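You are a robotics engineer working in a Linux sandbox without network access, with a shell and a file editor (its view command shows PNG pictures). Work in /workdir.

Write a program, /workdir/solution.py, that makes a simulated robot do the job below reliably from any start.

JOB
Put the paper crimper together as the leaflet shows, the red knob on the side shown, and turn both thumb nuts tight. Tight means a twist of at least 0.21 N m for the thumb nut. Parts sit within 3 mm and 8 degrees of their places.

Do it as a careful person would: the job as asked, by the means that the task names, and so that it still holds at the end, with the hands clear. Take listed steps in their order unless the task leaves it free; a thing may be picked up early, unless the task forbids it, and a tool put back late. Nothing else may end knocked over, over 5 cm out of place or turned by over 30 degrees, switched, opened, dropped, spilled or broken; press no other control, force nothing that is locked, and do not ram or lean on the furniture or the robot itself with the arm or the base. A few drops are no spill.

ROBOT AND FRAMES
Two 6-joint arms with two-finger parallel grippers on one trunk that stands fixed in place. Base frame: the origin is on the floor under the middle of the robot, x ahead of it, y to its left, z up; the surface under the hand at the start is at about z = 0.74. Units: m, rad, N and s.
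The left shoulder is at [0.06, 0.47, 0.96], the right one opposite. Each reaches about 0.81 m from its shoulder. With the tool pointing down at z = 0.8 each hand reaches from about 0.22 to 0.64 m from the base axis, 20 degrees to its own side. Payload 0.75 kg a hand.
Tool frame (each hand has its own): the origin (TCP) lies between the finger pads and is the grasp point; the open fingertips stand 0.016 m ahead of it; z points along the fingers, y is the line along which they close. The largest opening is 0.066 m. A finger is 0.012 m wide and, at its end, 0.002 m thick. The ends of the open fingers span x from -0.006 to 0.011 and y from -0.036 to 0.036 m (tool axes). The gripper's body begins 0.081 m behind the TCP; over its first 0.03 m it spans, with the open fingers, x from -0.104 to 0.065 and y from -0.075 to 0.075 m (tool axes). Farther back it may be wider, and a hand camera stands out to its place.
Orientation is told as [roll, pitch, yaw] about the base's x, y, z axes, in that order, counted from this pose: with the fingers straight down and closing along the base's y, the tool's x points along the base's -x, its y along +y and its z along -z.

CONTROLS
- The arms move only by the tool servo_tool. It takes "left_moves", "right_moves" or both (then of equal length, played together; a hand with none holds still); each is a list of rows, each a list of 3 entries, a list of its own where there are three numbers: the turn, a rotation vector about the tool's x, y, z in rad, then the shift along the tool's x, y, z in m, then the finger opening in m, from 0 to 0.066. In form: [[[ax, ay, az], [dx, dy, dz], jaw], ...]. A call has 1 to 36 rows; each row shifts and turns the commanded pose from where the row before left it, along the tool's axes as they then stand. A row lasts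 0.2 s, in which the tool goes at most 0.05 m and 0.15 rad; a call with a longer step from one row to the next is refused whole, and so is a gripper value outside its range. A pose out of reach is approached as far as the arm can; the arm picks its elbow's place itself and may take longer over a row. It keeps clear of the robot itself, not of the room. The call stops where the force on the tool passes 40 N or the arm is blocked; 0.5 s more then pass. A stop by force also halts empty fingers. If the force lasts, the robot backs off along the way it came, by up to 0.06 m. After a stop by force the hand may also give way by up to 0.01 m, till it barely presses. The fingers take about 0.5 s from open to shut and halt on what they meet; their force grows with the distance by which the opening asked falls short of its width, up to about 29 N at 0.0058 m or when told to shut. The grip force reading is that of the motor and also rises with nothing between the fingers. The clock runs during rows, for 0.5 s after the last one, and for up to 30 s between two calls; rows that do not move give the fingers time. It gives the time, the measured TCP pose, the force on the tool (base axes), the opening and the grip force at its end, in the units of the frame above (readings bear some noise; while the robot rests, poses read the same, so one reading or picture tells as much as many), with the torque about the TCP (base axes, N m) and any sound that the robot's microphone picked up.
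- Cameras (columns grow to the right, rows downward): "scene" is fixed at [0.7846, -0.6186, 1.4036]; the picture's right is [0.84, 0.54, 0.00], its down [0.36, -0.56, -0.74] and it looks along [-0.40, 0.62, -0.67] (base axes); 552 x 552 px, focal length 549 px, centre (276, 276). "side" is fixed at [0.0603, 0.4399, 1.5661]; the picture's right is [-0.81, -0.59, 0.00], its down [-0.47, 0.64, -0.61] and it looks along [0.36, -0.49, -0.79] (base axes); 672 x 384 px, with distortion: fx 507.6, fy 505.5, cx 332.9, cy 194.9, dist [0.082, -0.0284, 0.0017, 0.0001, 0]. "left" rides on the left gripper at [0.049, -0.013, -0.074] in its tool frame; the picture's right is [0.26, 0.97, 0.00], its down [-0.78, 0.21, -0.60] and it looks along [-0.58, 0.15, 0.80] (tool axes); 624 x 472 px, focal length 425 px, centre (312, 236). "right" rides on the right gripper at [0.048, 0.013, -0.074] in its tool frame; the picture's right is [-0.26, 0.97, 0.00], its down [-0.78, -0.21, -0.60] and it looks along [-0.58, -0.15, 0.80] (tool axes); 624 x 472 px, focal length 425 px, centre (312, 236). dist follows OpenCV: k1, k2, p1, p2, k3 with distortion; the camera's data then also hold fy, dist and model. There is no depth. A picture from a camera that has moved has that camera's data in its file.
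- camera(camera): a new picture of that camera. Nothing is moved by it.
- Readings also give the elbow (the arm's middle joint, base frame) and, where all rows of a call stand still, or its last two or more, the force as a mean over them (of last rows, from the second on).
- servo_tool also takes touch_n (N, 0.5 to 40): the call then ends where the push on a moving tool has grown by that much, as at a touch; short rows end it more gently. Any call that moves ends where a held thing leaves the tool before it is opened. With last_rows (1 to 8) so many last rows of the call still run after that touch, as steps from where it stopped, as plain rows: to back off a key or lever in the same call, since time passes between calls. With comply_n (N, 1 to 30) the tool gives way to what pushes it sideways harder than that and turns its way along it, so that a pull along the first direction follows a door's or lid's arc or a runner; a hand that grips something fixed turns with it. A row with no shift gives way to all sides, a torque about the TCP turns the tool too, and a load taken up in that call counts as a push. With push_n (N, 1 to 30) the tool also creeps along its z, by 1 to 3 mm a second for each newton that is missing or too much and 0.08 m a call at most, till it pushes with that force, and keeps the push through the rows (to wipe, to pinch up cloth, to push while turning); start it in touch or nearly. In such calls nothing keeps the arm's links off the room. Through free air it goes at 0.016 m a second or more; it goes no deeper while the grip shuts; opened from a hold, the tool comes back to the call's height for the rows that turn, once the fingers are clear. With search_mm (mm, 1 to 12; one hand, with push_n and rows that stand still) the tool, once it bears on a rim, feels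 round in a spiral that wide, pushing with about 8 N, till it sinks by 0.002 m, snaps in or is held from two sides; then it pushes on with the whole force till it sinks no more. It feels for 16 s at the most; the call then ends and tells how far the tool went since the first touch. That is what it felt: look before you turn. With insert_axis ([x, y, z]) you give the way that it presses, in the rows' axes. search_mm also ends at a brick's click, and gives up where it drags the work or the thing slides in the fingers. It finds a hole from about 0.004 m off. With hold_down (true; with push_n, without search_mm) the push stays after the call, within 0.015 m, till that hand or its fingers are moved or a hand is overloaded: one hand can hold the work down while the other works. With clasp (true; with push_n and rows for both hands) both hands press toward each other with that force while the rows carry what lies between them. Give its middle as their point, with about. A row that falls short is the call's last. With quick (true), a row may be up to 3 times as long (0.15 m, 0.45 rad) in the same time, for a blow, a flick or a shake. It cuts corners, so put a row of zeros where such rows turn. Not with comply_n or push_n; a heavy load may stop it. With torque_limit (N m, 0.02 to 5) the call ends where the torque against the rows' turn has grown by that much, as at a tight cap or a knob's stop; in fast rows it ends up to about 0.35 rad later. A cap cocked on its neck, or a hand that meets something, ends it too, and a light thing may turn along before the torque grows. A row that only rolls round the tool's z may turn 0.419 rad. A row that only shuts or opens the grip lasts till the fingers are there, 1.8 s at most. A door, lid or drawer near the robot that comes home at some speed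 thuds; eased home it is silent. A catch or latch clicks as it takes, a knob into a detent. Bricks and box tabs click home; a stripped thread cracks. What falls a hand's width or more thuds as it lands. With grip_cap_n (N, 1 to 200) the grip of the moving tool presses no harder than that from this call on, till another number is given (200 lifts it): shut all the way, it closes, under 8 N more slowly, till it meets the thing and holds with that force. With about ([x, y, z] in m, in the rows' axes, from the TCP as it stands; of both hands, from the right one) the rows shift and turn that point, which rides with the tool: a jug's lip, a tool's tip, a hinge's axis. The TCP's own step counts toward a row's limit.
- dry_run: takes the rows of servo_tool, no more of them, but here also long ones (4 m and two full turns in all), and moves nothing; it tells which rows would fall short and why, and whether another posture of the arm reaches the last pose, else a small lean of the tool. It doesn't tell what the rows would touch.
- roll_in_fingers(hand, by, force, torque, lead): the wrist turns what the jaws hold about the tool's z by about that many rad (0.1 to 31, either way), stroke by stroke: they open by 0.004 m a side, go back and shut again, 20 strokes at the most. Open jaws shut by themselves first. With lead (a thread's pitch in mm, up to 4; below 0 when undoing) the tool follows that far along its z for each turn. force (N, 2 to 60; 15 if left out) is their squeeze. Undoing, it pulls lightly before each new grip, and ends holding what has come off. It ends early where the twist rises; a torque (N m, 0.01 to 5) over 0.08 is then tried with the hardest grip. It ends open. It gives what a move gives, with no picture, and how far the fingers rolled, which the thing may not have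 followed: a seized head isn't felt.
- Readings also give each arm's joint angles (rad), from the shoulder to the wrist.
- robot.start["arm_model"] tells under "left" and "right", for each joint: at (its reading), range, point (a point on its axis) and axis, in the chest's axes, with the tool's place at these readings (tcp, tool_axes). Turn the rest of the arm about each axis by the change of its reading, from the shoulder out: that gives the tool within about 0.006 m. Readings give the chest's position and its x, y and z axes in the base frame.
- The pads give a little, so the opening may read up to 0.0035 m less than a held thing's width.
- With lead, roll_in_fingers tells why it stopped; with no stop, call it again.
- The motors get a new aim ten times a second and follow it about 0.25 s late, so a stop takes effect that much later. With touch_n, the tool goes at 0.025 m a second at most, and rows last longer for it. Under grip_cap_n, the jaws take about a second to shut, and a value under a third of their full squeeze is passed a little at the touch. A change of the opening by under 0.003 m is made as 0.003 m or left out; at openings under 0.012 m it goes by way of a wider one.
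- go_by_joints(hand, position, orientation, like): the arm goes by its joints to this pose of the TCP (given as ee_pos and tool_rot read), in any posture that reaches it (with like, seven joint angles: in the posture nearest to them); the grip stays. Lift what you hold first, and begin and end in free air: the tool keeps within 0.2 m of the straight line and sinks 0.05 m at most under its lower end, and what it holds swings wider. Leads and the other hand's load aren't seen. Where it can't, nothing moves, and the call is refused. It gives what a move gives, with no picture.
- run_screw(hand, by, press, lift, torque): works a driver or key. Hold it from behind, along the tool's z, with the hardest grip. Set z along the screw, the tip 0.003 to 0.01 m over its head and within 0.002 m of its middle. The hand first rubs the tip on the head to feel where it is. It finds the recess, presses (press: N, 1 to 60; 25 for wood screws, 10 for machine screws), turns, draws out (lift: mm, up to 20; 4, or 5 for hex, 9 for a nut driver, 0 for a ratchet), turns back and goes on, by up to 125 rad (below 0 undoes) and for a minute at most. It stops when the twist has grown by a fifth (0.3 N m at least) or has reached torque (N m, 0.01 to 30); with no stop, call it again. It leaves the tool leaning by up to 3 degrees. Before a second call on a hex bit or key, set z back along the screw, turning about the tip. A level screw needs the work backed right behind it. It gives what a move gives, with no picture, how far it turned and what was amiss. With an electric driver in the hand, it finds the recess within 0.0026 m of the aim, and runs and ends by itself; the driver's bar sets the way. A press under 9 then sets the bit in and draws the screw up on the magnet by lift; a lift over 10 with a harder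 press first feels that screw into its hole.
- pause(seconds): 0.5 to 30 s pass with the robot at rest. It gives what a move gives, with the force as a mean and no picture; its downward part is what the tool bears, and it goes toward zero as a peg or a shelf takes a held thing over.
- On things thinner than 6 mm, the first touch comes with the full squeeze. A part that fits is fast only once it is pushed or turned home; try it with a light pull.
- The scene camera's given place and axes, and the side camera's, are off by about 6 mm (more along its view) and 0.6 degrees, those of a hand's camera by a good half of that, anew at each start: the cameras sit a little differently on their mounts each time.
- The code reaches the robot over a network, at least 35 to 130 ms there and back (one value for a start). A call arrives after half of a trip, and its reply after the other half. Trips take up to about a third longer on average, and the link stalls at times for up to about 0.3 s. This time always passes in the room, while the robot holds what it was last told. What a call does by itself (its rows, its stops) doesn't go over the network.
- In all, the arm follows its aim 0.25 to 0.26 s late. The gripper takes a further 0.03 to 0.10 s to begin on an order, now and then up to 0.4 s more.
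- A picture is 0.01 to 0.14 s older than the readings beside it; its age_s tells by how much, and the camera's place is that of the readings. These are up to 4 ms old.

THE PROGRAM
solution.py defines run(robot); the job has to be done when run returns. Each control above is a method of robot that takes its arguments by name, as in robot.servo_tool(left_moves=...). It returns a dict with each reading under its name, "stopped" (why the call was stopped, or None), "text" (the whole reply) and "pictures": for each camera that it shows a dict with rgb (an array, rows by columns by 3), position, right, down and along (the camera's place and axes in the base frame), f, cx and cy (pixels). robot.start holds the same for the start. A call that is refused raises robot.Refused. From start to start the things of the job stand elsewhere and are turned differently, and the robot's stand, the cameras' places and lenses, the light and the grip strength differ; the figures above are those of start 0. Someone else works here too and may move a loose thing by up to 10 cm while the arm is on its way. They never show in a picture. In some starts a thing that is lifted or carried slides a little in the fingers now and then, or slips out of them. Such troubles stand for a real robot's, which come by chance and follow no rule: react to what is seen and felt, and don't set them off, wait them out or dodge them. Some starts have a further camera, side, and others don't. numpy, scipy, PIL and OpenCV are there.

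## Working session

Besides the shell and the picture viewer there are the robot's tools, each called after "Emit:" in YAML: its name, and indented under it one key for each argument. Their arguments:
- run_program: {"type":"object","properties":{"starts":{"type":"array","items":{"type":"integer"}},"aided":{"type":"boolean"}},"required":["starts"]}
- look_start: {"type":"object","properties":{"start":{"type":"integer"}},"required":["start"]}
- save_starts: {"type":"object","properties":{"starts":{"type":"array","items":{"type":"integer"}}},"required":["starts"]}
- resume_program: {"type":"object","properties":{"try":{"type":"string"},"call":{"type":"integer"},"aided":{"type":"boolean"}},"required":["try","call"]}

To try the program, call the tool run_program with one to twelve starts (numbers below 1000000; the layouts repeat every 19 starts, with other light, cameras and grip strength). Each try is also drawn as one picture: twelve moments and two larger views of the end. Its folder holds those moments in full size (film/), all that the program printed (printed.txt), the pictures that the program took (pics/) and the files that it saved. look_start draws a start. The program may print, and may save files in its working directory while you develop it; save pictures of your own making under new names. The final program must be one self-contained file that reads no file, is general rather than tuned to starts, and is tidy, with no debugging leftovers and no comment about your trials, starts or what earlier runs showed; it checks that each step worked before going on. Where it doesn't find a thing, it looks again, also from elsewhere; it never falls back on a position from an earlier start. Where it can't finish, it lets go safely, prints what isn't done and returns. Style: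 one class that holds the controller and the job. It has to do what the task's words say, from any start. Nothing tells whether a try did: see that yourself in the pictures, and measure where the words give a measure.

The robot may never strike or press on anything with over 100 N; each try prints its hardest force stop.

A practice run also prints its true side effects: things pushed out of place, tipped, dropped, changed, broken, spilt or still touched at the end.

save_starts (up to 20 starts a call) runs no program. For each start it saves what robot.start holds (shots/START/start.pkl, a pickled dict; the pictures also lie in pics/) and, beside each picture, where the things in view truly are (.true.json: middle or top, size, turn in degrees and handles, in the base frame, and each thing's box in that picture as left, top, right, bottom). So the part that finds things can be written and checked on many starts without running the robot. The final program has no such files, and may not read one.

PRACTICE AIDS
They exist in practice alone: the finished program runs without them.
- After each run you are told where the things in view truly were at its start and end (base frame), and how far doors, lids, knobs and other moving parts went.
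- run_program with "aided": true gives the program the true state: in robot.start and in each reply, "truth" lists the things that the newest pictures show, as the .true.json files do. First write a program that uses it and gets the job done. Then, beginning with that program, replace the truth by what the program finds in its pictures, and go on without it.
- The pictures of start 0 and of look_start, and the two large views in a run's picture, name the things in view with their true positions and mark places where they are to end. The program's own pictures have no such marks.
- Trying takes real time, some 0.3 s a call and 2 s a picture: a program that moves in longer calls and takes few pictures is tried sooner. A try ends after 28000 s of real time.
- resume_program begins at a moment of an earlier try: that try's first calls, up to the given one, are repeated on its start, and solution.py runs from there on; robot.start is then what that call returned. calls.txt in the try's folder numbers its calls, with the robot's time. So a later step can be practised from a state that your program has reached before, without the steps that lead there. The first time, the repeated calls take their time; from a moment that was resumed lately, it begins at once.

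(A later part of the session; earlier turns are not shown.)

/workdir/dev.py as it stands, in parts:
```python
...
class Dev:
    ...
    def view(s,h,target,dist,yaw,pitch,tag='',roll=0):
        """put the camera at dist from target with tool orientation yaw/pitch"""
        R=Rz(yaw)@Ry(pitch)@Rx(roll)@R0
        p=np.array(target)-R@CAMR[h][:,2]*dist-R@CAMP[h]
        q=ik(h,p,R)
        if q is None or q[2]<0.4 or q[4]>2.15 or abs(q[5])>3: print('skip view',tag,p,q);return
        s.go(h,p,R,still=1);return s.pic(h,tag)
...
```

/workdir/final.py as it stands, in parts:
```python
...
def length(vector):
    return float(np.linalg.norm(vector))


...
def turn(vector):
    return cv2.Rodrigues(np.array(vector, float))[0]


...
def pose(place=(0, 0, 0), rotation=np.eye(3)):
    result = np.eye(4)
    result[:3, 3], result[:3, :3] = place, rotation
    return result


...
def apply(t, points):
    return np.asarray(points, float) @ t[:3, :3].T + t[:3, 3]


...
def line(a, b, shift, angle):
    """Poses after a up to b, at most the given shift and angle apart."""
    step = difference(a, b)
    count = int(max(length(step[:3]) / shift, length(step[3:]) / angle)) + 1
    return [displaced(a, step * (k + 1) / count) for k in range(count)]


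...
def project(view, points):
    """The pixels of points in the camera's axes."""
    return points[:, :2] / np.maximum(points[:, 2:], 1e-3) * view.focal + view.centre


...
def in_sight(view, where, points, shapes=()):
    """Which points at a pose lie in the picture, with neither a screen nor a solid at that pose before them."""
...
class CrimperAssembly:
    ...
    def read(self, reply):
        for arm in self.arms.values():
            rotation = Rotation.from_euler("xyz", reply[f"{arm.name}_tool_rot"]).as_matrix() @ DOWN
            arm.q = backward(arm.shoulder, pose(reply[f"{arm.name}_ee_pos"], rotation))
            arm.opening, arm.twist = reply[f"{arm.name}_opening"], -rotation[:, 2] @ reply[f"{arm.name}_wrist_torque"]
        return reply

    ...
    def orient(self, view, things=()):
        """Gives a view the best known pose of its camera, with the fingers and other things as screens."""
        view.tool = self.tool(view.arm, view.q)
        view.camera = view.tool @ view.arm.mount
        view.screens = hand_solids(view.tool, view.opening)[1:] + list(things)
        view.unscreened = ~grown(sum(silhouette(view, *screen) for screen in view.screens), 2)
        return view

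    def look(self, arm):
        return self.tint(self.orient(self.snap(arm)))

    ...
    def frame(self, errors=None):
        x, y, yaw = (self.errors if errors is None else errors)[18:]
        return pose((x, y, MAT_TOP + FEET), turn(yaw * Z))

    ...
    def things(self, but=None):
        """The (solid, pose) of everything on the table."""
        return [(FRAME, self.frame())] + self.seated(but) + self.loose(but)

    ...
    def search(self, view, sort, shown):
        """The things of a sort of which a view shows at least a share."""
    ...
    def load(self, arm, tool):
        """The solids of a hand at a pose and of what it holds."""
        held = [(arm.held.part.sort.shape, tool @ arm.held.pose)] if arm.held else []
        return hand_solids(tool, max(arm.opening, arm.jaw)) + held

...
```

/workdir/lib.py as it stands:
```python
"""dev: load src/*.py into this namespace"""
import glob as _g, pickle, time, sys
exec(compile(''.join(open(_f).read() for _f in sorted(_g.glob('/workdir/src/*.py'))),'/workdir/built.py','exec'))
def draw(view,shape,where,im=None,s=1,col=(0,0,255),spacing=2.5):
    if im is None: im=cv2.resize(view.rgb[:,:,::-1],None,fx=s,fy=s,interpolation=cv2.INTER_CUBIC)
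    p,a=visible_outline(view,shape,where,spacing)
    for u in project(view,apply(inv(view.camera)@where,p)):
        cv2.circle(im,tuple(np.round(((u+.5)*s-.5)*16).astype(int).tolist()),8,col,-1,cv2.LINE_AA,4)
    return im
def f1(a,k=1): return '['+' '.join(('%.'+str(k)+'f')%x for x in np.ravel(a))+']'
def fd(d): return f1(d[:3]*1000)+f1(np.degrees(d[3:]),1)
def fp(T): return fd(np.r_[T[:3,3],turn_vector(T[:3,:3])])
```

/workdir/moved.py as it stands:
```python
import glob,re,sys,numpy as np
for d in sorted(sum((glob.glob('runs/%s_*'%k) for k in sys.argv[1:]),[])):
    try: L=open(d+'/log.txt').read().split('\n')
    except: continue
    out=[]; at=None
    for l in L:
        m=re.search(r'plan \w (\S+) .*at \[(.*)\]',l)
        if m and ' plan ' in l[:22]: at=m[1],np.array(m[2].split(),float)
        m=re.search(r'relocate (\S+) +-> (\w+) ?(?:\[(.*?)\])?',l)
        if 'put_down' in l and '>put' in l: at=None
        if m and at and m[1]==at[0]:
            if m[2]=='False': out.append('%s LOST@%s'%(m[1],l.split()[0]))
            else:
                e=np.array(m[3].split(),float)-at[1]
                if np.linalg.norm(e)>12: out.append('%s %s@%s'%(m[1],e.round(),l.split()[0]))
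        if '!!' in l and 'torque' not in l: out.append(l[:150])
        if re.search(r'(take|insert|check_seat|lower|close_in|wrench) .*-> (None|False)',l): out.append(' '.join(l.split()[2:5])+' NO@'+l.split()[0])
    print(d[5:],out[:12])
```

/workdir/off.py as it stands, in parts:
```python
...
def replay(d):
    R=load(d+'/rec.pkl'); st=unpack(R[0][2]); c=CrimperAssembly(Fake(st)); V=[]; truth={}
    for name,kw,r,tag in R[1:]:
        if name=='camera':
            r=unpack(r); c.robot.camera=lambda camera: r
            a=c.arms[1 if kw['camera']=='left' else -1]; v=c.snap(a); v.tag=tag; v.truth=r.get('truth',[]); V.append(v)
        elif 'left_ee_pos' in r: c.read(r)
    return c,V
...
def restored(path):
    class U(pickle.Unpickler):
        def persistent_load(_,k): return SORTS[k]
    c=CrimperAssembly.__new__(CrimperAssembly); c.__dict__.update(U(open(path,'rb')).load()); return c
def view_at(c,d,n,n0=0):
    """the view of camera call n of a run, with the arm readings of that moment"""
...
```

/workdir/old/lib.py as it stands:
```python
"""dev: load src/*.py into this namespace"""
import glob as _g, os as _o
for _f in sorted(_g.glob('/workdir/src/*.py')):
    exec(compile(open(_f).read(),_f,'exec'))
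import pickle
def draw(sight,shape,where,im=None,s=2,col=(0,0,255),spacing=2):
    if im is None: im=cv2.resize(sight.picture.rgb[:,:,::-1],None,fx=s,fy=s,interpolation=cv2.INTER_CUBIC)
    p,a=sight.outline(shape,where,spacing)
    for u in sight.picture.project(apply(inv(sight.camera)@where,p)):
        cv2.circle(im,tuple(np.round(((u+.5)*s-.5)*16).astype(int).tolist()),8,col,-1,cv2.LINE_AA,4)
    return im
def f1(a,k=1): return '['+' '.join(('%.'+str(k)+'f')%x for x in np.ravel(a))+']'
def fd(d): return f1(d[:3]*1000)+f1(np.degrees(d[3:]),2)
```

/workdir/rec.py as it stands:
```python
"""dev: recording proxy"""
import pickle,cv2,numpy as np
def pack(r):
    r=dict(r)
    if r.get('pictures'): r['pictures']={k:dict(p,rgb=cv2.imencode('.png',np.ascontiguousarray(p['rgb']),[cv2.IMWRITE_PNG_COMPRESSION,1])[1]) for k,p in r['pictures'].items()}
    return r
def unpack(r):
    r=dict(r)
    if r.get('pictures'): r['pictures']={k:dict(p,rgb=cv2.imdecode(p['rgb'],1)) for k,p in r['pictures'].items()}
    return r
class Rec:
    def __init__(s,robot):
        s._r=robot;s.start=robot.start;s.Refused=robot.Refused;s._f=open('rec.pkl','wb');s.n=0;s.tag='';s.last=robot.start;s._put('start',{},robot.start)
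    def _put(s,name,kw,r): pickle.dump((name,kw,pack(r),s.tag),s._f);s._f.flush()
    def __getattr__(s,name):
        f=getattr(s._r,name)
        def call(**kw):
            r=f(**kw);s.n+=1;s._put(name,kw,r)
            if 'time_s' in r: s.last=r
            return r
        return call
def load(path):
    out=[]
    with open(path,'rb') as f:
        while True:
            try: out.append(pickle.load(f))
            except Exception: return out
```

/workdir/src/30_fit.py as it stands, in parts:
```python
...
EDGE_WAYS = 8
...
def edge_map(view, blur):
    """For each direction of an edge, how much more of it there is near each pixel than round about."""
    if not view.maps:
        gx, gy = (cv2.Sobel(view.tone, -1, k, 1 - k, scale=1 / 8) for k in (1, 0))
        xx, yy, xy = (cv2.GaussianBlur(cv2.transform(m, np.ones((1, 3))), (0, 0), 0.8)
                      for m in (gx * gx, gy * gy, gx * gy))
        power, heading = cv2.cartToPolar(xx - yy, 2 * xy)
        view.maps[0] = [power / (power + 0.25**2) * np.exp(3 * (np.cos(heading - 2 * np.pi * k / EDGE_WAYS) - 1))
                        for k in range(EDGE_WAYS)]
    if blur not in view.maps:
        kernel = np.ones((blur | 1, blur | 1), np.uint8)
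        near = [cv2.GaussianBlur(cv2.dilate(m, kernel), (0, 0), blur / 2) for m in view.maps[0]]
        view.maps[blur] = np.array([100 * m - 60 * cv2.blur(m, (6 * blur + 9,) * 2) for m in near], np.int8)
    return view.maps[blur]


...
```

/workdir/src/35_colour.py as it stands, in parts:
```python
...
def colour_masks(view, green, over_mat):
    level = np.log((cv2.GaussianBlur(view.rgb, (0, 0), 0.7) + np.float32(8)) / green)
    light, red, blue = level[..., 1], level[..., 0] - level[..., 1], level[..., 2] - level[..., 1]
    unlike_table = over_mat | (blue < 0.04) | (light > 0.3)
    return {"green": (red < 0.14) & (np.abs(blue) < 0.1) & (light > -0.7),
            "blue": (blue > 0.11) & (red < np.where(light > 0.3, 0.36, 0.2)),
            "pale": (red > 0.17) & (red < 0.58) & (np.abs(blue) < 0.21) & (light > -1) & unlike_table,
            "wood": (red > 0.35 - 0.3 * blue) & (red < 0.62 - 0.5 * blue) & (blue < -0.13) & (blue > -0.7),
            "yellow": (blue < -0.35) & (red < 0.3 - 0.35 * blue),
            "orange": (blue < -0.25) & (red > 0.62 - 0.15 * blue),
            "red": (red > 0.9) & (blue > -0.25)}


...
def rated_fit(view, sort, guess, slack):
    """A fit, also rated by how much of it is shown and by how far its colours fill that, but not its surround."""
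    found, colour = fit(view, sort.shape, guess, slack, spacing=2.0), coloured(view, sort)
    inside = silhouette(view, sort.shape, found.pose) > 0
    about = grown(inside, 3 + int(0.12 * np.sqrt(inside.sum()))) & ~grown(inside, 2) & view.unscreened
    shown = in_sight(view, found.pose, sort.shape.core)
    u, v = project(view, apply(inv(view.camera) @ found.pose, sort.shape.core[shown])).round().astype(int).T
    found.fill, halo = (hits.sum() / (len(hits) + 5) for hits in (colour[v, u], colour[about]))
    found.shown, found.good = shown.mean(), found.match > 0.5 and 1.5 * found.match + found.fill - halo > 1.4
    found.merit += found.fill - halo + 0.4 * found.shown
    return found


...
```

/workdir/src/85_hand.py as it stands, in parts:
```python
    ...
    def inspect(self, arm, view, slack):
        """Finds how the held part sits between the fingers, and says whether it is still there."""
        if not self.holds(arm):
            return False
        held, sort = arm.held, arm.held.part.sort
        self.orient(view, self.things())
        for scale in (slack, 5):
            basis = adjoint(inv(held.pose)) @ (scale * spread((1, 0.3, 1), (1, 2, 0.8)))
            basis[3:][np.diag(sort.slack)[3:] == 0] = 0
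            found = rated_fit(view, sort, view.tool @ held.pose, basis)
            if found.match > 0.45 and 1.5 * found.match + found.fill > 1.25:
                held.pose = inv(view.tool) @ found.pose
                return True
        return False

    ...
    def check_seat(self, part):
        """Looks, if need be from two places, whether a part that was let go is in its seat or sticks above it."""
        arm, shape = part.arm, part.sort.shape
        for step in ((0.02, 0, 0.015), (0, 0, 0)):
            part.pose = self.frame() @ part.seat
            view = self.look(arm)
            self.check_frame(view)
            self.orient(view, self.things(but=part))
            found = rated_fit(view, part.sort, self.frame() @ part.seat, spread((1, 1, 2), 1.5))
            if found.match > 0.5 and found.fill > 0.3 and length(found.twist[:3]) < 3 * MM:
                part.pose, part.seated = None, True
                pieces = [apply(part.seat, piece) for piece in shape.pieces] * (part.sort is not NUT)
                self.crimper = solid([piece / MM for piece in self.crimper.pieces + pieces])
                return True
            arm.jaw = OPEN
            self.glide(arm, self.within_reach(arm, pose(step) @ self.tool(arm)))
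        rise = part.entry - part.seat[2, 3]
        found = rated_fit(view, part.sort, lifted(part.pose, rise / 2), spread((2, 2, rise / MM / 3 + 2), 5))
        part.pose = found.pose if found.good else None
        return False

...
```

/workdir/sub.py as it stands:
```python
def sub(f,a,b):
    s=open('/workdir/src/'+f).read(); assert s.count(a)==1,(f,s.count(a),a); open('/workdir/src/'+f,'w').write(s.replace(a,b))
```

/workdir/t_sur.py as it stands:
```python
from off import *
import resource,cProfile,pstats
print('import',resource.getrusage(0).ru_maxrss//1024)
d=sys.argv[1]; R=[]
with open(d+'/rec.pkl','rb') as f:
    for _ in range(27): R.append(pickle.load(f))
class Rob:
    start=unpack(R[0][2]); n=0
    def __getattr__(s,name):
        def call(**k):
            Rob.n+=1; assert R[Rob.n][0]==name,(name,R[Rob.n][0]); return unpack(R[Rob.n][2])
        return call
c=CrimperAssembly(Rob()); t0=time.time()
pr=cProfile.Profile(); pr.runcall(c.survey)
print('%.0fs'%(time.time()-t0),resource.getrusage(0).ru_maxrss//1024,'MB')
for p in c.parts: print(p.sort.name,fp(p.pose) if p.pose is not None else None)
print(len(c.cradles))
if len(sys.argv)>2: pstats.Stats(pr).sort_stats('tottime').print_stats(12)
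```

```bash
cd /workdir && cat > e.py <<'E'
from sub import sub
sub('30_fit.py','''        view.maps[0] = [power / (power + 0.25**2) * np.exp(3 * (np.cos(heading - 2 * np.pi * k / EDGE_WAYS) - 1))
                        for k in range(EDGE_WAYS)]
''','''        strength = 250 * power / (power + 0.25**2)
        view.maps[0] = [np.uint8(strength * np.exp(3 * (np.cos(heading - 2 * np.pi * k / EDGE_WAYS) - 1)))
                        for k in range(EDGE_WAYS)]
''')
sub('30_fit.py','''np.array([100 * m - 60 * cv2.blur(m, (6 * blur + 9,) * 2) for m in near], np.int8)''','''np.array([0.4 * m - 0.24 * cv2.blur(m, (6 * blur + 9,) * 2) for m in near], np.int8)''')
E
./py e.py; ./py t_sur.py runs/039_start23; sed -n '/>insert bridge/,$p' runs/038_start29/log.txt | tail -42 | cut -c1-150
```

```text
import 85
40s 387 MB
feed plate [464.0 382.3 760.3][0.8 -1.1 -0.0]
knob roller [473.4 -187.4 776.7][0.7 0.0 0.1]
brass block [337.3 -10.6 757.9][0.8 0.0 87.5]
brass block [271.6 -131.8 754.5][-10.9 -15.6 58.0]
plain roller [557.4 -188.7 776.2][0.0 0.1 179.3]
nylon block [340.8 221.5 756.7][-0.2 0.6 3.2]
nylon block [273.1 75.9 750.4][-5.1 -19.3 32.6]
bridge [556.7 331.3 761.2][0.2 -0.6 -0.5]
thumb nut [343.2 399.3 756.4][0.4 -0.5 -1.8]
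thumb nut [393.0 -287.6 756.4][0.5 -0.1 4.4]
4
 297   484    glide l [444 1 911] -> True [-0.3 0.2 -1.2][0.1 0.1 -0.0]
 297   484   check_seat bridge.l -> False 
 297   484     fit m0.99 n355 [-1.1 0.8 0.9][0.2 -0.9 -0.1] f0.13 s0.71 m0.99 n323 [-1.0 0.9 1.0][0.3 -0.9 -0.1] f0.29 s0.66
 297   484  insert bridge.l [0 0 0] -> False 
 297   484  plan l bridge.l   -> plan c0.16 lean 15>15 at [440 -16 849] 
 297   484  >take l bridge.l  
 297   484    plan l bridge.l   -> plan c0.16 lean 15>15 at [440 -16 849] 
 298   485    travel l [439 6 918] -> True [0.3 -0.6 -0.9][-0.2 0.3 -0.0]
 299   485    relocate bridge.l  -> True [440.2 -16.2 850.1][0.2 -1.2 -0.5]
 299   485    plan l bridge.l   -> plan c0.17 lean 15>15 at [440 -16 850] 
 299   485   hover l bridge.l   -> plan c0.17 lean 15>15 at [440 -16 850] 
 300   488    glide l [440 -2 891] -> True [-0.5 -0.1 0.1][0.1 -0.0 -0.0]
 301   488    relocate bridge.l  -> True [440.3 -16.2 850.3][-0.0 -1.1 -0.5]
 302   490    glide l [440 -10 861] -> True [-0.1 0.8 -0.9][0.1 -0.0 0.1]
 302   490    settle l [440 -10 861] 0.0012 -> True [-0.1 0.8 -0.9][0.1 -0.0 0.1]
 302   490   close_in l bridge.l plan c0.17 lean 15>15 at [440 -16 850] -> True 
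 303   491   set_jaw l 0 -> True 51.4
 304   492   glide l [441 -12 897] -> True [0.1 -0.8 4.1][-0.3 -0.2 -0.1]
 305   492   inspect l  2.5000 -> True [2.1 -0.1 12.8][-119.3 119.4 -15.6]
 305   492     fit m0.96 n432 [0.1 -1.2 0.1][-0.1 0.0 0.1] f0.55 s0.77
 305   492  take l bridge.l   -> plan c0.17 lean 15>15 at [440 -16 850] 
 305   492  >insert bridge.l [0 0 0]
 306   495    travel l [374 -30 915] -> True [-2.1 -1.5 2.0][-0.4 -0.0 -0.1]
 307   495    inspect l  1.2000 -> True [2.1 -0.0 12.8][-119.3 119.4 -15.6]
 307   495      fit m0.96 n432 [-0.0 0.0 -0.0][-0.0 0.0 -0.0] f0.58 s0.77
 307   495    sight_frame  -> m0.74 n200 [0.3 -0.2 0.3][-0.0 -0.1 0.1] 
 308   497    travel l [441 -12 895] -> True [-0.2 -1.0 2.4][-0.1 0.1 -0.0]
 309   498    glide l [441 -12 887] -> True [-0.6 -0.3 2.0][-0.1 0.1 -0.0]
 309   498    settle l [441 -12 886] 0.0008 -> True [-0.6 -0.3 1.0][-0.1 0.1 -0.0]
 309   498   line_up bridge.l [0 0 0] -> True 
 310   499    glide l [441 -12 872] -> True [-0.2 -0.5 1.0][-0.1 0.2 0.1]
 311   500    glide l [441 -12 860] -> True [-0.1 0.3 -1.5][0.3 0.2 0.1]
 312   501   lower bridge.l [0 0 0] -> True 
 313   503    set_jaw l 0.0584 -> True 58.4
 314   504    glide l [441 -1 899] -> True [0.1 -0.7 -0.5][0.1 0.1 -0.1]
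 314   504   let_go l 0.0584 0.0400 -> None 
 315   504    sight_frame  -> m0.91 n136 [-0.1 0.3 0.5][0.0 -0.0 -0.2] 
 315   504   check_seat bridge.l -> True 
 315   504     fit m0.98 n369 [0.3 -0.1 0.8][0.0 -0.7 0.1] f0.47 s0.71
 315   504  insert bridge.l [0 0 0] -> True 
 315   504 install bridge.l -> None [441.0 -17.0 -0.4]
 316   509 travel l [240 420 1000] -> True [-0.0 -0.9 -1.9][0.0 0.0 -0.2]
```

```bash
cd /workdir && cat > fits.py <<'E'
import glob,re,sys,collections
S=collections.defaultdict(list)
for d in sorted(sum((glob.glob('runs/%s_*'%k) for k in sys.argv[1:]),[])):
    try: L=open(d+'/log.txt').read().split('\n')
    except: continue
    for a,b in zip(L,L[1:]):
        m=re.search(r'check_seat (\w+)\.\w -> (\w+)',a)
        if m:
            for x in re.findall(r'm(\S+) n(\d+) \[(.*?)\]\[.*?\] f(\S+)',b):
                S[m[1]].append((float(x[0]),float(x[3]),max(abs(float(v)) for v in x[2].split()),m[2][0],d[5:]))
for k,v in S.items():
    print(k,len(v),'low m',[(a,b) for a,b,*_ in sorted(v)[:4]],'low f',[(a,b) for a,b,*_ in sorted(v,key=lambda z:z[1])[:4]],'far',[z[2:] for z in sorted(v,key=lambda z:-z[2])[:2]])
E
./py fits.py 034 035 037 038 039; cat > e.py <<'E'
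from off import *
d='runs/038_start29'
c=restored('runs/037_start29/state_268.pkl'); ims=[]
for n in (294,285):
    v=view_at(c,d,n,268); im=v.rgb[:,:,::-1].copy(); ims.append(im.copy()); im[v.colours['yellow']]=(255,0,255); im[v.colours['wood']]=(0,0,255); ims.append(im)
    print([v.rgb[y,x].tolist() for x,y in ((300,100),(300,200),(300,300),(350,150))],v.arm.green)
cv2.imwrite('v/a.png',cv2.resize(np.hstack(ims),None,fx=.5,fy=.5))
E
./py e.py
```

```text
feed 16 low m [(0.91, 0.99), (0.91, 0.99), (0.92, 0.99), (0.92, 0.99)] low f [(0.99, 0.98), (0.98, 0.99), (0.93, 0.99), (0.98, 0.99)] far [(1.0, 'T', '037_start20'), (1.0, 'T', '037_start36')]
knob 16 low m [(0.69, 0.96), (0.7, 0.97), (0.71, 0.96), (0.75, 0.94)] low f [(0.75, 0.94), (0.79, 0.95), (0.76, 0.95), (0.76, 0.95)] far [(1.2, 'T', '035_start9'), (1.0, 'T', '039_start23')]
brass 32 low m [(0.52, 0.83), (0.55, 0.86), (0.59, 0.87), (0.59, 0.88)] low f [(0.86, 0.69), (0.78, 0.76), (0.6, 0.79), (0.88, 0.8)] far [(0.9, 'T', '037_start37'), (0.8, 'T', '037_start20')]
plain 16 low m [(0.69, 0.99), (0.74, 0.99), (0.74, 0.99), (0.75, 0.99)] low f [(0.81, 0.97), (0.82, 0.98), (0.86, 0.98), (0.81, 0.98)] far [(1.4, 'T', '037_start37'), (1.2, 'T', '037_start29')]
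nylon 33 low m [(0.57, 0.99), (0.61, 0.99), (0.62, 0.99), (0.65, 0.99)] low f [(0.8, 0.97), (0.69, 0.98), (0.89, 0.98), (0.9, 0.98)] far [(3.4, 'T', '037_start37'), (2.7, 'T', '037_start37')]
bridge 17 low m [(0.96, 0.55), (0.96, 0.56), (0.97, 0.34), (0.97, 0.42)] low f [(0.99, 0.13), (0.99, 0.29), (0.97, 0.34), (0.99, 0.39)] far [(1.8, 'T', '034_start2'), (1.7, 'T', '035_start3')]
thumb 28 low m [(0.57, 0.99), (0.61, 0.97), (0.71, 0.98), (0.73, 0.96)] low f [(0.97, 0.96), (0.86, 0.96), (0.96, 0.96), (0.98, 0.96)] far [(1.5, 'T', '034_start2'), (1.5, 'T', '035_start7')]
[[242, 213, 96], [237, 210, 120], [240, 215, 127], [232, 202, 86]] [ 72. 108.  93.]
[[234, 208, 94], [233, 209, 118], [220, 197, 123], [227, 202, 86]] [ 72. 108.  93.]
```

View /workdir/v/a.png

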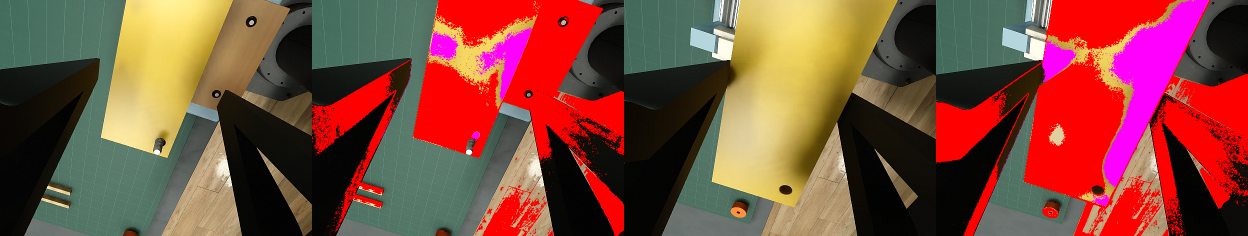

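```bash
cd /workdir && cat > colstat.py <<'E'
from off import *
import re,collections
out=collections.defaultdict(list)
for d in sorted(sum((glob.glob('runs/%s_*'%k) for k in sys.argv[1:]),[])):
    L=open(d+'/log.txt').read().split('\n'); S=sorted(int(x.split('_')[-1][:-4]) for x in glob.glob(d+'/state_*.pkl'))
    if len(S)<3: continue
    R=load(d+'/rec.pkl'); states={}
    for l in L:
        m=re.search(r'^ *(\d+) .*(relocate|check_seat) (\w+)\.(\w) +-> True ?(?:\[(.*?)\]\[(.*?)\])?',l)
        if not m: continue
        n=int(m[1]); nxt=[s for s in S if s>=n]; s=nxt[0] if nxt and m[2]=='check_seat' else max(x for x in S if x<=n)
        if m[2]=='check_seat' and not nxt: continue
        if s not in states: states[s]=restored(d+'/state_%d.pkl'%s)
        c=states[s]
        if R[n][0]!='camera': continue
        c.read([r for _,_,r,_ in R[:n] if 'left_ee_pos' in r][-1]); r=unpack(R[n][2]); c.robot=Record(camera=lambda camera:r)
        v=c.look(c.arms[1 if R[n][1]['camera']=='left' else -1])
        p=[p for p in c.parts if p.sort.name.startswith(m[3]) and p.arm.name[0]==m[4]][0]
        T=c.frame()@p.seat if m[2]=='check_seat' else pose(np.array(m[5].split(),float)*MM,turn(np.array(m[6].split(),float)*DEG))
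        c.orient(v,c.things(but=p)); core=p.sort.shape.core
        if p.sort is KNOB_ROLLER: core=core[core[:,1]<-.087]
        sh=in_sight(v,T,core)
        if sh.sum()<20: continue
        u,w=project(v,apply(inv(v.camera)@T,core[sh])).round().astype(int).T
        lv=np.log((cv2.GaussianBlur(v.rgb,(0,0),.7)[w,u]+8.)/v.arm.green)
        out[m[3]].append((d[5:],n,np.c_[lv[:,0]-lv[:,1],lv[:,2]-lv[:,1],lv[:,1]],v.colours[p.sort.colours[0]][w,u].mean()))
pickle.dump(dict(out),open('col.pkl','wb'))
im=np.full((700,700,3),255,np.uint8)
cols={'feed':(0,80,140),'bridge':(0,200,200),'brass':(0,130,0),'thumb':(0,120,255),'knob':(0,0,255),'nylon':(200,0,200),'plain':(90,90,90)}
for k in np.arange(-2,2.1,.2):
    cv2.line(im,(int(k*350+50),0),(int(k*350+50),699),(225,)*3); cv2.line(im,(0,int(150-k*300)),(699,int(150-k*300)),(225,)*3)
    cv2.putText(im,'%.1f'%k,(int(k*350+50),12),0,.35,(0,0,0)); cv2.putText(im,'%.1f'%k,(0,int(150-k*300)),0,.35,(0,0,0))
for k,v in out.items():
    for d,n,x,f in v:
        for r,b,_ in x[::len(x)//6+1]: cv2.circle(im,(int(r*350+50),int(150-b*300)),1,cols[k],-1)
    print(k,len(v),[(d,n,round(float(f),2)) for d,n,x,f in sorted(v,key=lambda z:z[3])[:4]])
for a,b in (((.3+.35*.35,-.35),(.3+.35*1.8,-1.8)),((.62+.15*.25,-.25),(.62+.15*1.8,-1.8))): cv2.line(im,*[(int(r*350+50),int(150-b*300)) for r,b in (a,b)],(255,0,0))
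cv2.imwrite('v/a.png',im)
E
./py colstat.py 034 035 037 039
```

```text
brass 192 [('037_start36', 47, 0.49), ('037_start36', 45, 0.59), ('037_start29', 204, 0.72), ('035_start7', 241, 0.75)]
feed 48 [('039_start23', 131, 0.9), ('034_start6', 64, 0.95), ('037_start37', 116, 0.95), ('035_start9', 113, 0.96)]
knob 48 [('035_start5', 121, 0.82), ('034_start3', 117, 0.85), ('035_start3', 122, 0.85), ('035_start9', 133, 0.85)]
plain 48 [('034_start3', 206, 0.98), ('035_start3', 193, 0.99), ('039_start23', 233, 0.99), ('037_start36', 208, 0.99)]
nylon 202 [('039_start23', 279, 0.89), ('037_start29', 230, 0.93), ('039_start23', 239, 0.94), ('035_start9', 47, 0.94)]
bridge 66 [('037_start20', 410, 0.0), ('037_start20', 348, 0.0), ('037_start20', 442, 0.01), ('037_start20', 379, 0.01)]
thumb 86 [('035_start9', 515, 0.93), ('039_start23', 464, 0.94), ('037_start32', 401, 0.95), ('034_start0', 252, 0.95)]
```

View /workdir/v/a.png

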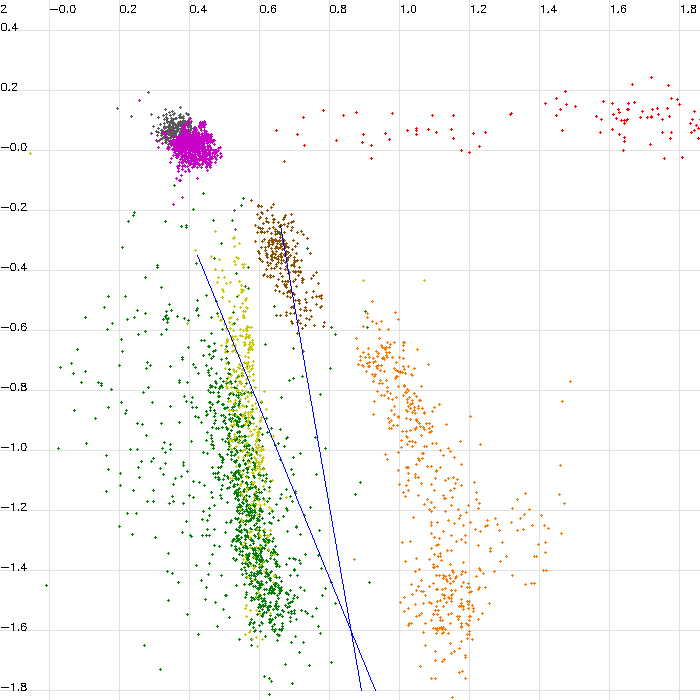

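```bash
cd /workdir && cat > e.py <<'E'
from sub import sub
sub('35_colour.py','"yellow": (blue < -0.35) & (red < 0.3 - 0.35 * blue),','"yellow": (blue < -0.33) & (red < 0.51 - 0.17 * blue),')
sub('85_hand.py','if found.match > 0.5 and found.fill > 0.3 and length(found.twist[:3]) < 3 * MM:','if found.there and length(found.twist[:3]) < 3 * MM:')
sub('85_hand.py','            if found.match > 0.45 and 1.5 * found.match + found.fill > 1.25:\n','            if found.there:\n')
sub('35_colour.py','''    found.shown, found.good = shown.mean(), found.match > 0.5 and 1.5 * found.match + found.fill - halo > 1.4
''','''    found.shown, found.good = shown.mean(), found.match > 0.5 and 1.5 * found.match + found.fill - halo > 1.4
    found.there = found.match > 0.45 and 1.5 * found.match + found.fill > 1.3
''')
sub('35_colour.py','''    """A fit, also rated by how much of it is shown and by how far its colours fill that, but not its surround."""
''','''    """A fit, also rated by how much of it is shown and by how far its colours fill that, but not its surround.

    It is good if it would do to find the thing, and there if it bears out that the thing is where expected.
    """
''')
E
./py e.py; ./py colstat.py 037 039; ./py t_sur.py runs/037_start20; ./py t_sur.py runs/037_start36; ./build dev; rm -rf runs/039_start{22,24,26,28,30,31,33,34,35,39,48}
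```

```text
brass 82 [('037_start36', 47, 0.48), ('037_start36', 45, 0.56), ('037_start29', 204, 0.75), ('037_start32', 32, 0.77)]
nylon 82 [('039_start23', 279, 0.89), ('037_start29', 230, 0.93), ('039_start23', 239, 0.94), ('039_start23', 47, 0.96)]
feed 21 [('039_start23', 131, 0.9), ('037_start37', 116, 0.95), ('037_start32', 117, 0.97), ('037_start36', 101, 0.97)]
knob 21 [('037_start27', 166, 0.86), ('037_start20', 121, 0.87), ('037_start29', 160, 0.88), ('037_start37', 154, 0.88)]
plain 21 [('039_start23', 233, 0.99), ('037_start36', 208, 0.99), ('037_start29', 224, 0.99), ('037_start27', 214, 0.99)]
bridge 39 [('039_start23', 331, 0.8), ('039_start23', 312, 0.82), ('037_start20', 477, 0.85), ('037_start20', 475, 0.85)]
thumb 30 [('039_start23', 464, 0.94), ('037_start32', 401, 0.95), ('037_start37', 391, 0.95), ('039_start23', 351, 0.95)]
import 85
54s 372 MB
feed plate [553.5 290.5 760.8][0.0 -1.6 0.2]
knob roller [491.7 -325.5 766.8][-0.6 1.2 -117.5]
brass block [391.5 -62.7 758.1][1.2 4.1 168.1]
brass block [562.8 -128.7 758.2][-2.4 -0.3 105.1]
plain roller [655.2 -280.7 777.7][-0.3 0.0 0.7]
nylon block [495.8 219.7 756.7][-1.0 -0.5 139.3]
nylon block [405.5 -108.3 756.9][1.6 -2.2 53.6]
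bridge [646.8 242.3 761.0][0.2 -1.1 0.2]
thumb nut [396.5 350.7 756.5][0.3 -0.3 -2.0]
thumb nut [465.7 -410.9 756.0][-0.0 -0.5 -0.6]
4
import 85
51s 380 MB
feed plate [505.4 383.4 760.5][-0.9 -1.3 -0.2]
knob roller [523.2 -186.6 776.3][-1.5 0.1 -1.8]
brass block [425.5 25.6 758.1][-0.1 -0.9 148.6]
brass block [314.3 -52.5 750.0][-19.8 86.0 17.1]
plain roller [603.4 -182.5 775.3][0.6 0.0 0.2]
nylon block [432.2 268.5 756.8][1.2 -0.8 36.8]
nylon block [311.1 53.7 750.9][-120.5 15.3 119.5]
bridge [599.4 334.6 761.0][0.2 -0.9 0.1]
thumb nut [381.0 404.5 756.4][0.3 -0.4 -0.6]
thumb nut [403.5 -258.9 756.3][-0.4 0.1 -0.3]
4
1548 lines
```

Emit:
run_program:
  starts: [39,48,30,31,33,34,35]

```text
start 39: the program ran to its end; ended at 933 s after 530 calls; force stops 0; side effects: none; picture: runs/040_start39/film.png
truly, at the start (base frame, m): roller with red knob middle [0.472, -0.322, 0.767], turned 153.0 degrees; plain roller middle [0.654, -0.285, 0.777], turned -90.0 degrees; brass spacer block middle [0.387, -0.065, 0.758], turned -99.0 degrees; nylon pressure block middle [0.4, -0.11, 0.757], turned -36.0 degrees; brass spacer block middle [0.557, -0.132, 0.758], turned 15.0 degrees; nylon pressure block middle [0.495, 0.215, 0.757], turned -131.0 degrees; crimper bridge middle [0.65, 0.235, 0.761], turned -90.0 degrees; feed plate middle [0.555, 0.285, 0.762], turned -90.0 degrees; thumb nut middle [0.398, 0.347, 0.756], turned -178.0 degrees; thumb nut middle [0.459, -0.414, 0.756], turned -117.0 degrees; crimper frame middle [0.568, -0.025, 0.808], turned -90.0 degrees; crimper project board middle [0.55, -0.025, 0.759], turned -90.0 degrees
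truly, at the end (base frame, m): roller with red knob middle [0.438, -0.036, 0.791], turned -92.0 degrees; plain roller middle [0.438, -0.022, 0.822], turned -92.0 degrees; brass spacer block middle [0.44, 0.037, 0.806], turned -92.0 degrees; nylon pressure block middle [0.436, -0.079, 0.836], turned -92.0 degrees; brass spacer block middle [0.436, -0.079, 0.806], turned 88.0 degrees; nylon pressure block middle [0.439, 0.037, 0.836], turned 88.0 degrees; crimper bridge middle [0.439, -0.022, 0.849], turned -92.0 degrees; feed plate middle [0.385, -0.02, 0.797], turned 88.0 degrees; thumb nut middle [0.423, 0.037, 0.861], turned 149.0 degrees; thumb nut middle [0.454, -0.08, 0.861], turned 155.0 degrees
The crimper is put together and both nuts are tight.

start 48: the program ran to its end; ended at 1072 s after 657 calls; force stops 0; side effects: none; picture: runs/040_start48/film.png
truly, at the start (base frame, m): roller with red knob middle [0.569, -0.3, 0.777], turned -90.0 degrees; plain roller middle [0.654, -0.285, 0.777], turned -90.0 degrees; brass spacer block middle [0.411, -0.143, 0.758], turned 61.0 degrees; nylon pressure block middle [0.437, -0.099, 0.757], turned -22.0 degrees; brass spacer block middle [0.393, -0.296, 0.758], turned -180.0 degrees; nylon pressure block middle [0.429, -0.026, 0.757], turned 72.0 degrees; crimper bridge middle [0.65, 0.235, 0.761], turned -90.0 degrees; feed plate middle [0.555, 0.285, 0.762], turned -90.0 degrees; thumb nut middle [0.406, 0.336, 0.756], turned 68.0 degrees; thumb nut middle [0.418, -0.383, 0.756], turned -51.0 degrees; crimper frame middle [0.568, -0.025, 0.808], turned -90.0 degrees; crimper project board middle [0.55, -0.025, 0.759], turned -90.0 degrees
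truly, at the end (base frame, m): roller with red knob middle [0.445, -0.035, 0.791], turned -94.0 degrees; plain roller middle [0.446, -0.021, 0.822], turned -93.0 degrees; brass spacer block middle [0.449, 0.038, 0.806], turned 87.0 degrees; nylon pressure block middle [0.442, -0.079, 0.836], turned -93.0 degrees; brass spacer block middle [0.443, -0.079, 0.806], turned -93.0 degrees; nylon pressure block middle [0.449, 0.038, 0.836], turned -93.0 degrees; crimper bridge middle [0.445, -0.02, 0.849], turned -94.0 degrees; feed plate middle [0.392, -0.017, 0.797], turned 87.0 degrees; thumb nut middle [0.432, 0.039, 0.861], turned 74.0 degrees; thumb nut middle [0.459, -0.079, 0.861], turned 103.0 degrees
The crimper is put together and both nuts are tight.

start 30: the program ran to its end; ended at 991 s after 548 calls; force stops 0; side effects: none; picture: runs/040_start30/film.png
truly, at the start (base frame, m): roller with red knob middle [0.469, -0.25, 0.777], turned -90.0 degrees; plain roller middle [0.554, -0.235, 0.777], turned -90.0 degrees; brass spacer block middle [0.306, -0.237, 0.758], turned -177.0 degrees; nylon pressure block middle [0.357, 0.067, 0.757], turned 108.0 degrees; brass spacer block middle [0.291, -0.12, 0.758], turned 154.0 degrees; nylon pressure block middle [0.299, 0.098, 0.757], turned 149.0 degrees; crimper bridge middle [0.55, 0.285, 0.761], turned -90.0 degrees; feed plate middle [0.455, 0.335, 0.762], turned -90.0 degrees; thumb nut middle [0.306, 0.402, 0.756], turned 130.0 degrees; thumb nut middle [0.364, -0.335, 0.756], turned 86.0 degrees; crimper frame middle [0.468, 0.025, 0.808], turned -90.0 degrees; crimper project board middle [0.45, 0.025, 0.759], turned -90.0 degrees
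truly, at the end (base frame, m): roller with red knob middle [0.43, -0.035, 0.791], turned -88.0 degrees; plain roller middle [0.431, -0.021, 0.822], turned -88.0 degrees; brass spacer block middle [0.432, -0.079, 0.806], turned -88.0 degrees; nylon pressure block middle [0.433, -0.079, 0.836], turned 92.0 degrees; brass spacer block middle [0.428, 0.038, 0.806], turned 92.0 degrees; nylon pressure block middle [0.429, 0.037, 0.836], turned -88.0 degrees; crimper bridge middle [0.43, -0.02, 0.849], turned 92.0 degrees; feed plate middle [0.377, -0.023, 0.797], turned 92.0 degrees; thumb nut middle [0.411, 0.037, 0.861], turned -139.0 degrees; thumb nut middle [0.449, -0.078, 0.861], turned -128.0 degrees
The crimper is put together and both nuts are tight.

start 31: the program ran to its end; ended at 1002 s after 623 calls; force stops 0; side effects: none; picture: runs/040_start31/film.png
truly, at the start (base frame, m): roller with red knob middle [0.536, -0.297, 0.767], turned -2.0 degrees; plain roller middle [0.554, -0.185, 0.777], turned -90.0 degrees; brass spacer block middle [0.352, 0.044, 0.758], turned -38.0 degrees; nylon pressure block middle [0.393, 0.314, 0.757], turned 134.0 degrees; brass spacer block middle [0.312, -0.059, 0.758], turned 119.0 degrees; nylon pressure block middle [0.37, 0.13, 0.757], turned -2.0 degrees; crimper bridge middle [0.55, 0.335, 0.761], turned -90.0 degrees; feed plate middle [0.455, 0.385, 0.762], turned -90.0 degrees; thumb nut middle [0.297, 0.344, 0.756], turned 138.0 degrees; thumb nut middle [0.331, -0.242, 0.756], turned 29.0 degrees; crimper frame middle [0.468, 0.075, 0.808], turned -90.0 degrees; crimper project board middle [0.45, 0.075, 0.759], turned -90.0 degrees
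truly, at the end (base frame, m): roller with red knob middle [0.423, -0.024, 0.791], turned -83.0 degrees; plain roller middle [0.421, -0.01, 0.822], turned -83.0 degrees; brass spacer block middle [0.414, 0.049, 0.806], turned -83.0 degrees; nylon pressure block middle [0.414, 0.048, 0.836], turned 97.0 degrees; brass spacer block middle [0.428, -0.067, 0.806], turned 97.0 degrees; nylon pressure block middle [0.428, -0.067, 0.836], turned -83.0 degrees; crimper bridge middle [0.42, -0.009, 0.849], turned -83.0 degrees; feed plate middle [0.368, -0.015, 0.797], turned -83.0 degrees; thumb nut middle [0.397, 0.046, 0.861], turned 90.0 degrees; thumb nut middle [0.445, -0.064, 0.861], turned -89.0 degrees
The crimper is put together and both nuts are tight.

start 33: the program ran to its end; ended at 947 s after 547 calls; force stops 0; side effects: none; picture: runs/040_start33/film.png
truly, at the start (base frame, m): roller with red knob middle [0.519, -0.25, 0.777], turned -90.0 degrees; plain roller middle [0.604, -0.235, 0.777], turned -90.0 degrees; brass spacer block middle [0.362, 0.069, 0.758], turned -134.0 degrees; nylon pressure block middle [0.461, 0.257, 0.757], turned 144.0 degrees; brass spacer block middle [0.333, -0.231, 0.758], turned 36.0 degrees; nylon pressure block middle [0.411, 0.035, 0.757], turned -45.0 degrees; crimper bridge middle [0.6, 0.285, 0.761], turned -90.0 degrees; feed plate middle [0.505, 0.335, 0.762], turned -90.0 degrees; thumb nut middle [0.351, 0.334, 0.756], turned 69.0 degrees; thumb nut middle [0.43, -0.303, 0.756], turned -95.0 degrees; crimper frame middle [0.517, 0.025, 0.808], turned -90.0 degrees; crimper project board middle [0.5, 0.025, 0.759], turned -90.0 degrees
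truly, at the end (base frame, m): roller with red knob middle [0.44, -0.03, 0.791], turned -89.0 degrees; plain roller middle [0.441, -0.016, 0.822], turned -89.0 degrees; brass spacer block middle [0.44, 0.043, 0.806], turned -89.0 degrees; nylon pressure block middle [0.44, 0.042, 0.836], turned -89.0 degrees; brass spacer block middle [0.442, -0.074, 0.806], turned 91.0 degrees; nylon pressure block middle [0.442, -0.074, 0.836], turned -89.0 degrees; crimper bridge middle [0.441, -0.015, 0.849], turned -89.0 degrees; feed plate middle [0.387, -0.017, 0.797], turned -89.0 degrees; thumb nut middle [0.422, 0.042, 0.861], turned -17.0 degrees; thumb nut middle [0.459, -0.073, 0.861], turned 169.0 degrees
The crimper is put together and both nuts are tight.

start 34: the program ran to its end; ended at 913 s after 537 calls; force stops 0; side effects: none; picture: runs/040_start34/film.png
truly, at the start (base frame, m): roller with red knob middle [0.469, -0.3, 0.777], turned -90.0 degrees; plain roller middle [0.554, -0.285, 0.777], turned -90.0 degrees; brass spacer block middle [0.37, 0.047, 0.758], turned 152.0 degrees; nylon pressure block middle [0.349, -0.028, 0.757], turned -121.0 degrees; brass spacer block middle [0.433, -0.161, 0.758], turned -141.0 degrees; nylon pressure block middle [0.408, 0.31, 0.757], turned 178.0 degrees; crimper bridge middle [0.55, 0.235, 0.761], turned -90.0 degrees; feed plate middle [0.455, 0.285, 0.762], turned -90.0 degrees; thumb nut middle [0.291, 0.328, 0.756], turned -149.0 degrees; thumb nut middle [0.341, -0.308, 0.756], turned -54.0 degrees; crimper frame middle [0.468, -0.025, 0.808], turned -90.0 degrees; crimper project board middle [0.45, -0.025, 0.759], turned -90.0 degrees
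truly, at the end (base frame, m): roller with red knob middle [0.44, -0.028, 0.791], turned -94.0 degrees; plain roller middle [0.442, -0.014, 0.822], turned -94.0 degrees; brass spacer block middle [0.446, 0.045, 0.806], turned 86.0 degrees; nylon pressure block middle [0.438, -0.072, 0.836], turned -94.0 degrees; brass spacer block middle [0.437, -0.071, 0.806], turned -95.0 degrees; nylon pressure block middle [0.447, 0.044, 0.836], turned -94.0 degrees; crimper bridge middle [0.441, -0.013, 0.849], turned -94.0 degrees; feed plate middle [0.388, -0.009, 0.797], turned 86.0 degrees; thumb nut middle [0.429, 0.046, 0.861], turned -155.0 degrees; thumb nut middle [0.454, -0.072, 0.861], turned -109.0 degrees
The crimper is put together and both nuts are tight.

start 35: the program ran to its end; ended at 912 s after 540 calls; force stops 0; side effects: none; picture: runs/040_start35/film.png
truly, at the start (base frame, m): roller with red knob middle [0.469, -0.2, 0.777], turned -90.0 degrees; plain roller middle [0.554, -0.185, 0.777], turned -90.0 degrees; brass spacer block middle [0.423, -0.035, 0.758], turned 136.0 degrees; nylon pressure block middle [0.439, 0.289, 0.757], turned -12.0 degrees; brass spacer block middle [0.333, -0.048, 0.758], turned 135.0 degrees; nylon pressure block middle [0.357, 0.047, 0.757], turned -154.0 degrees; crimper bridge middle [0.55, 0.335, 0.761], turned -90.0 degrees; feed plate middle [0.455, 0.385, 0.762], turned -90.0 degrees; thumb nut middle [0.332, 0.427, 0.756], turned 61.0 degrees; thumb nut middle [0.312, -0.245, 0.756], turned -18.0 degrees; crimper frame middle [0.468, 0.075, 0.808], turned -90.0 degrees; crimper project board middle [0.45, 0.075, 0.759], turned -90.0 degrees; crimper leaflet middle [0.76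, -0.055, 0.873], turned -86.0 degrees
truly, at the end (base frame, m): roller with red knob middle [0.422, -0.009, 0.791], turned -89.0 degrees; plain roller middle [0.422, 0.006, 0.822], turned -89.0 degrees; brass spacer block middle [0.421, 0.064, 0.806], turned 91.0 degrees; nylon pressure block middle [0.421, 0.064, 0.836], turned -89.0 degrees; brass spacer block middle [0.423, -0.052, 0.806], turned 91.0 degrees; nylon pressure block middle [0.423, -0.052, 0.836], turned -89.0 degrees; crimper bridge middle [0.422, 0.006, 0.849], turned -90.0 degrees; feed plate middle [0.369, 0.005, 0.797], turned -89.0 degrees; thumb nut middle [0.404, 0.064, 0.861], turned 35.0 degrees; thumb nut middle [0.44, -0.052, 0.861], turned -130.0 degrees
The crimper is put together and both nuts are tight.
```

```bash
cd /workdir; ./py moved.py 040; ls shots | tr '\n' ' '; ls shots/0 shots/0/pics; python3 - <<'E'
import json,glob
for f in sorted(glob.glob('/workdir/shots/*/pics/*.true.json'))[:200]:
    T=json.load(open(f)); T=T if isinstance(T,list) else T.get('things',T)
    for t in T:
        if 'leaflet' in t['name']: print(f[15:],{k:v for k,v in t.items() if k!='name'})
E
```

```text
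040_start30 []
040_start31 ['nylon.r LOST@65', 'close_in l nylon.r NO@65', 'take l nylon.r NO@65', 'nylon.r [-36. -71.  -0.]@67', 'wrench r -> NO@557']
040_start33 ['lower thumb.r [0 NO@413']
040_start34 ['nylon.r LOST@234', 'close_in r nylon.r NO@234', 'take r nylon.r NO@234', 'nylon.r [  8. -64.  -1.]@236']
040_start35 []
040_start39 []
040_start48 ['brass.l [ 52. -65.   1.]@83', 'close_in l brass.l NO@83', 'take l brass.l NO@83', 'insert thumb.l [0 NO@315', 'insert thumb.l [0 NO@332', 'wrench r -> NO@593']
0 1 10 11 12 13 14 15 16 17 18 2 3 4 5 6 7 8 9 shots/0:
pics
start.pkl

shots/0/pics:
000_left.json
000_left.png
000_left.true.json
000_right.json
000_right.png
000_right.true.json
000_scene.json
000_scene.png
000_scene.true.json
000_side.json
000_side.png
000_side.true.json
11/pics/000_left.true.json {'centre': [0.772, 0.131, 0.873], 'size': [0.42, 0.193, 0.265], 'yaw': -85.0, 'tilt': 0, 'foot_top_z': [0.74, 1.005], 'box': [0, 310, 395, 472]}
11/pics/000_right.true.json {'centre': [0.772, 0.131, 0.873], 'size': [0.42, 0.193, 0.265], 'yaw': -85.0, 'tilt': 0, 'foot_top_z': [0.74, 1.005], 'box': [404, 265, 624, 472]}
11/pics/000_scene.true.json {'centre': [0.772, 0.131, 0.873], 'size': [0.42, 0.193, 0.265], 'yaw': -85.0, 'tilt': 0, 'foot_top_z': [0.74, 1.005], 'box': [0, 94, 188, 326]}
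11/pics/000_side.true.json {'centre': [0.772, 0.131, 0.873], 'size': [0.42, 0.193, 0.265], 'yaw': -85.0, 'tilt': 0, 'foot_top_z': [0.74, 1.005], 'box': [441, 104, 683, 384]}
16/pics/000_left.true.json {'centre': [0.76, -0.055, 0.873], 'size': [0.42, 0.193, 0.265], 'yaw': -86.0, 'tilt': 0, 'foot_top_z': [0.74, 1.005]}
16/pics/000_right.true.json {'centre': [0.76, -0.055, 0.873], 'size': [0.42, 0.193, 0.265], 'yaw': -86.0, 'tilt': 0, 'foot_top_z': [0.74, 1.005], 'box': [229, 290, 614, 472]}
16/pics/000_scene.true.json {'centre': [0.76, -0.055, 0.873], 'size': [0.42, 0.193, 0.265], 'yaw': -86.0, 'tilt': 0, 'foot_top_z': [0.74, 1.005], 'box': [0, 188, 176, 439]}
16/pics/000_side.true.json {'centre': [0.76, -0.055, 0.873], 'size': [0.42, 0.193, 0.265], 'yaw': -86.0, 'tilt': 0, 'foot_top_z': [0.74, 1.005], 'box': [328, -4, 539, 134]}
9/pics/000_left.true.json {'centre': [0.765, 0.086, 0.873], 'size': [0.42, 0.193, 0.265], 'yaw': -83.0, 'tilt': 0, 'foot_top_z': [0.74, 1.005], 'box': [38, 346, 464, 472]}
9/pics/000_right.true.json {'centre': [0.765, 0.086, 0.873], 'size': [0.42, 0.193, 0.265], 'yaw': -83.0, 'tilt': 0, 'foot_top_z': [0.74, 1.005], 'box': [436, 268, 624, 472]}
9/pics/000_scene.true.json {'centre': [0.765, 0.086, 0.873], 'size': [0.42, 0.193, 0.265], 'yaw': -83.0, 'tilt': 0, 'foot_top_z': [0.74, 1.005], 'box': [0, 142, 166, 354]}
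9/pics/000_side.true.json {'centre': [0.765, 0.086, 0.873], 'size': [0.42, 0.193, 0.265], 'yaw': -83.0, 'tilt': 0, 'foot_top_z': [0.74, 1.005], 'box': [462, 98, 669, 385]}
```

```bash
cd /workdir && ls v pics old | tr '\n' ' '; ./py - <<'E'
import cv2,numpy as np
ims=[]
for n in range(19):
    a=cv2.imread('shots/%d/pics/000_scene.png'%n); a=cv2.resize(a,(256,256)); cv2.putText(a,str(n),(4,20),0,.7,(0,0,255),2); ims.append(a)
ims.append(ims[0]*0)
cv2.imwrite('v/a.png',np.vstack([np.hstack(ims[i:i+5]) for i in range(0,20,5)]))
E
```

```text
old: ba0.py caldim.py kin0.py lib.py src t1.py t10.py t2.py t3.py t4.py t5.py t6.py t7.py t8.py t9.py  pics:  v: col.pkl o1.txt o2.txt scenes_a.png scenes_b.png 
```

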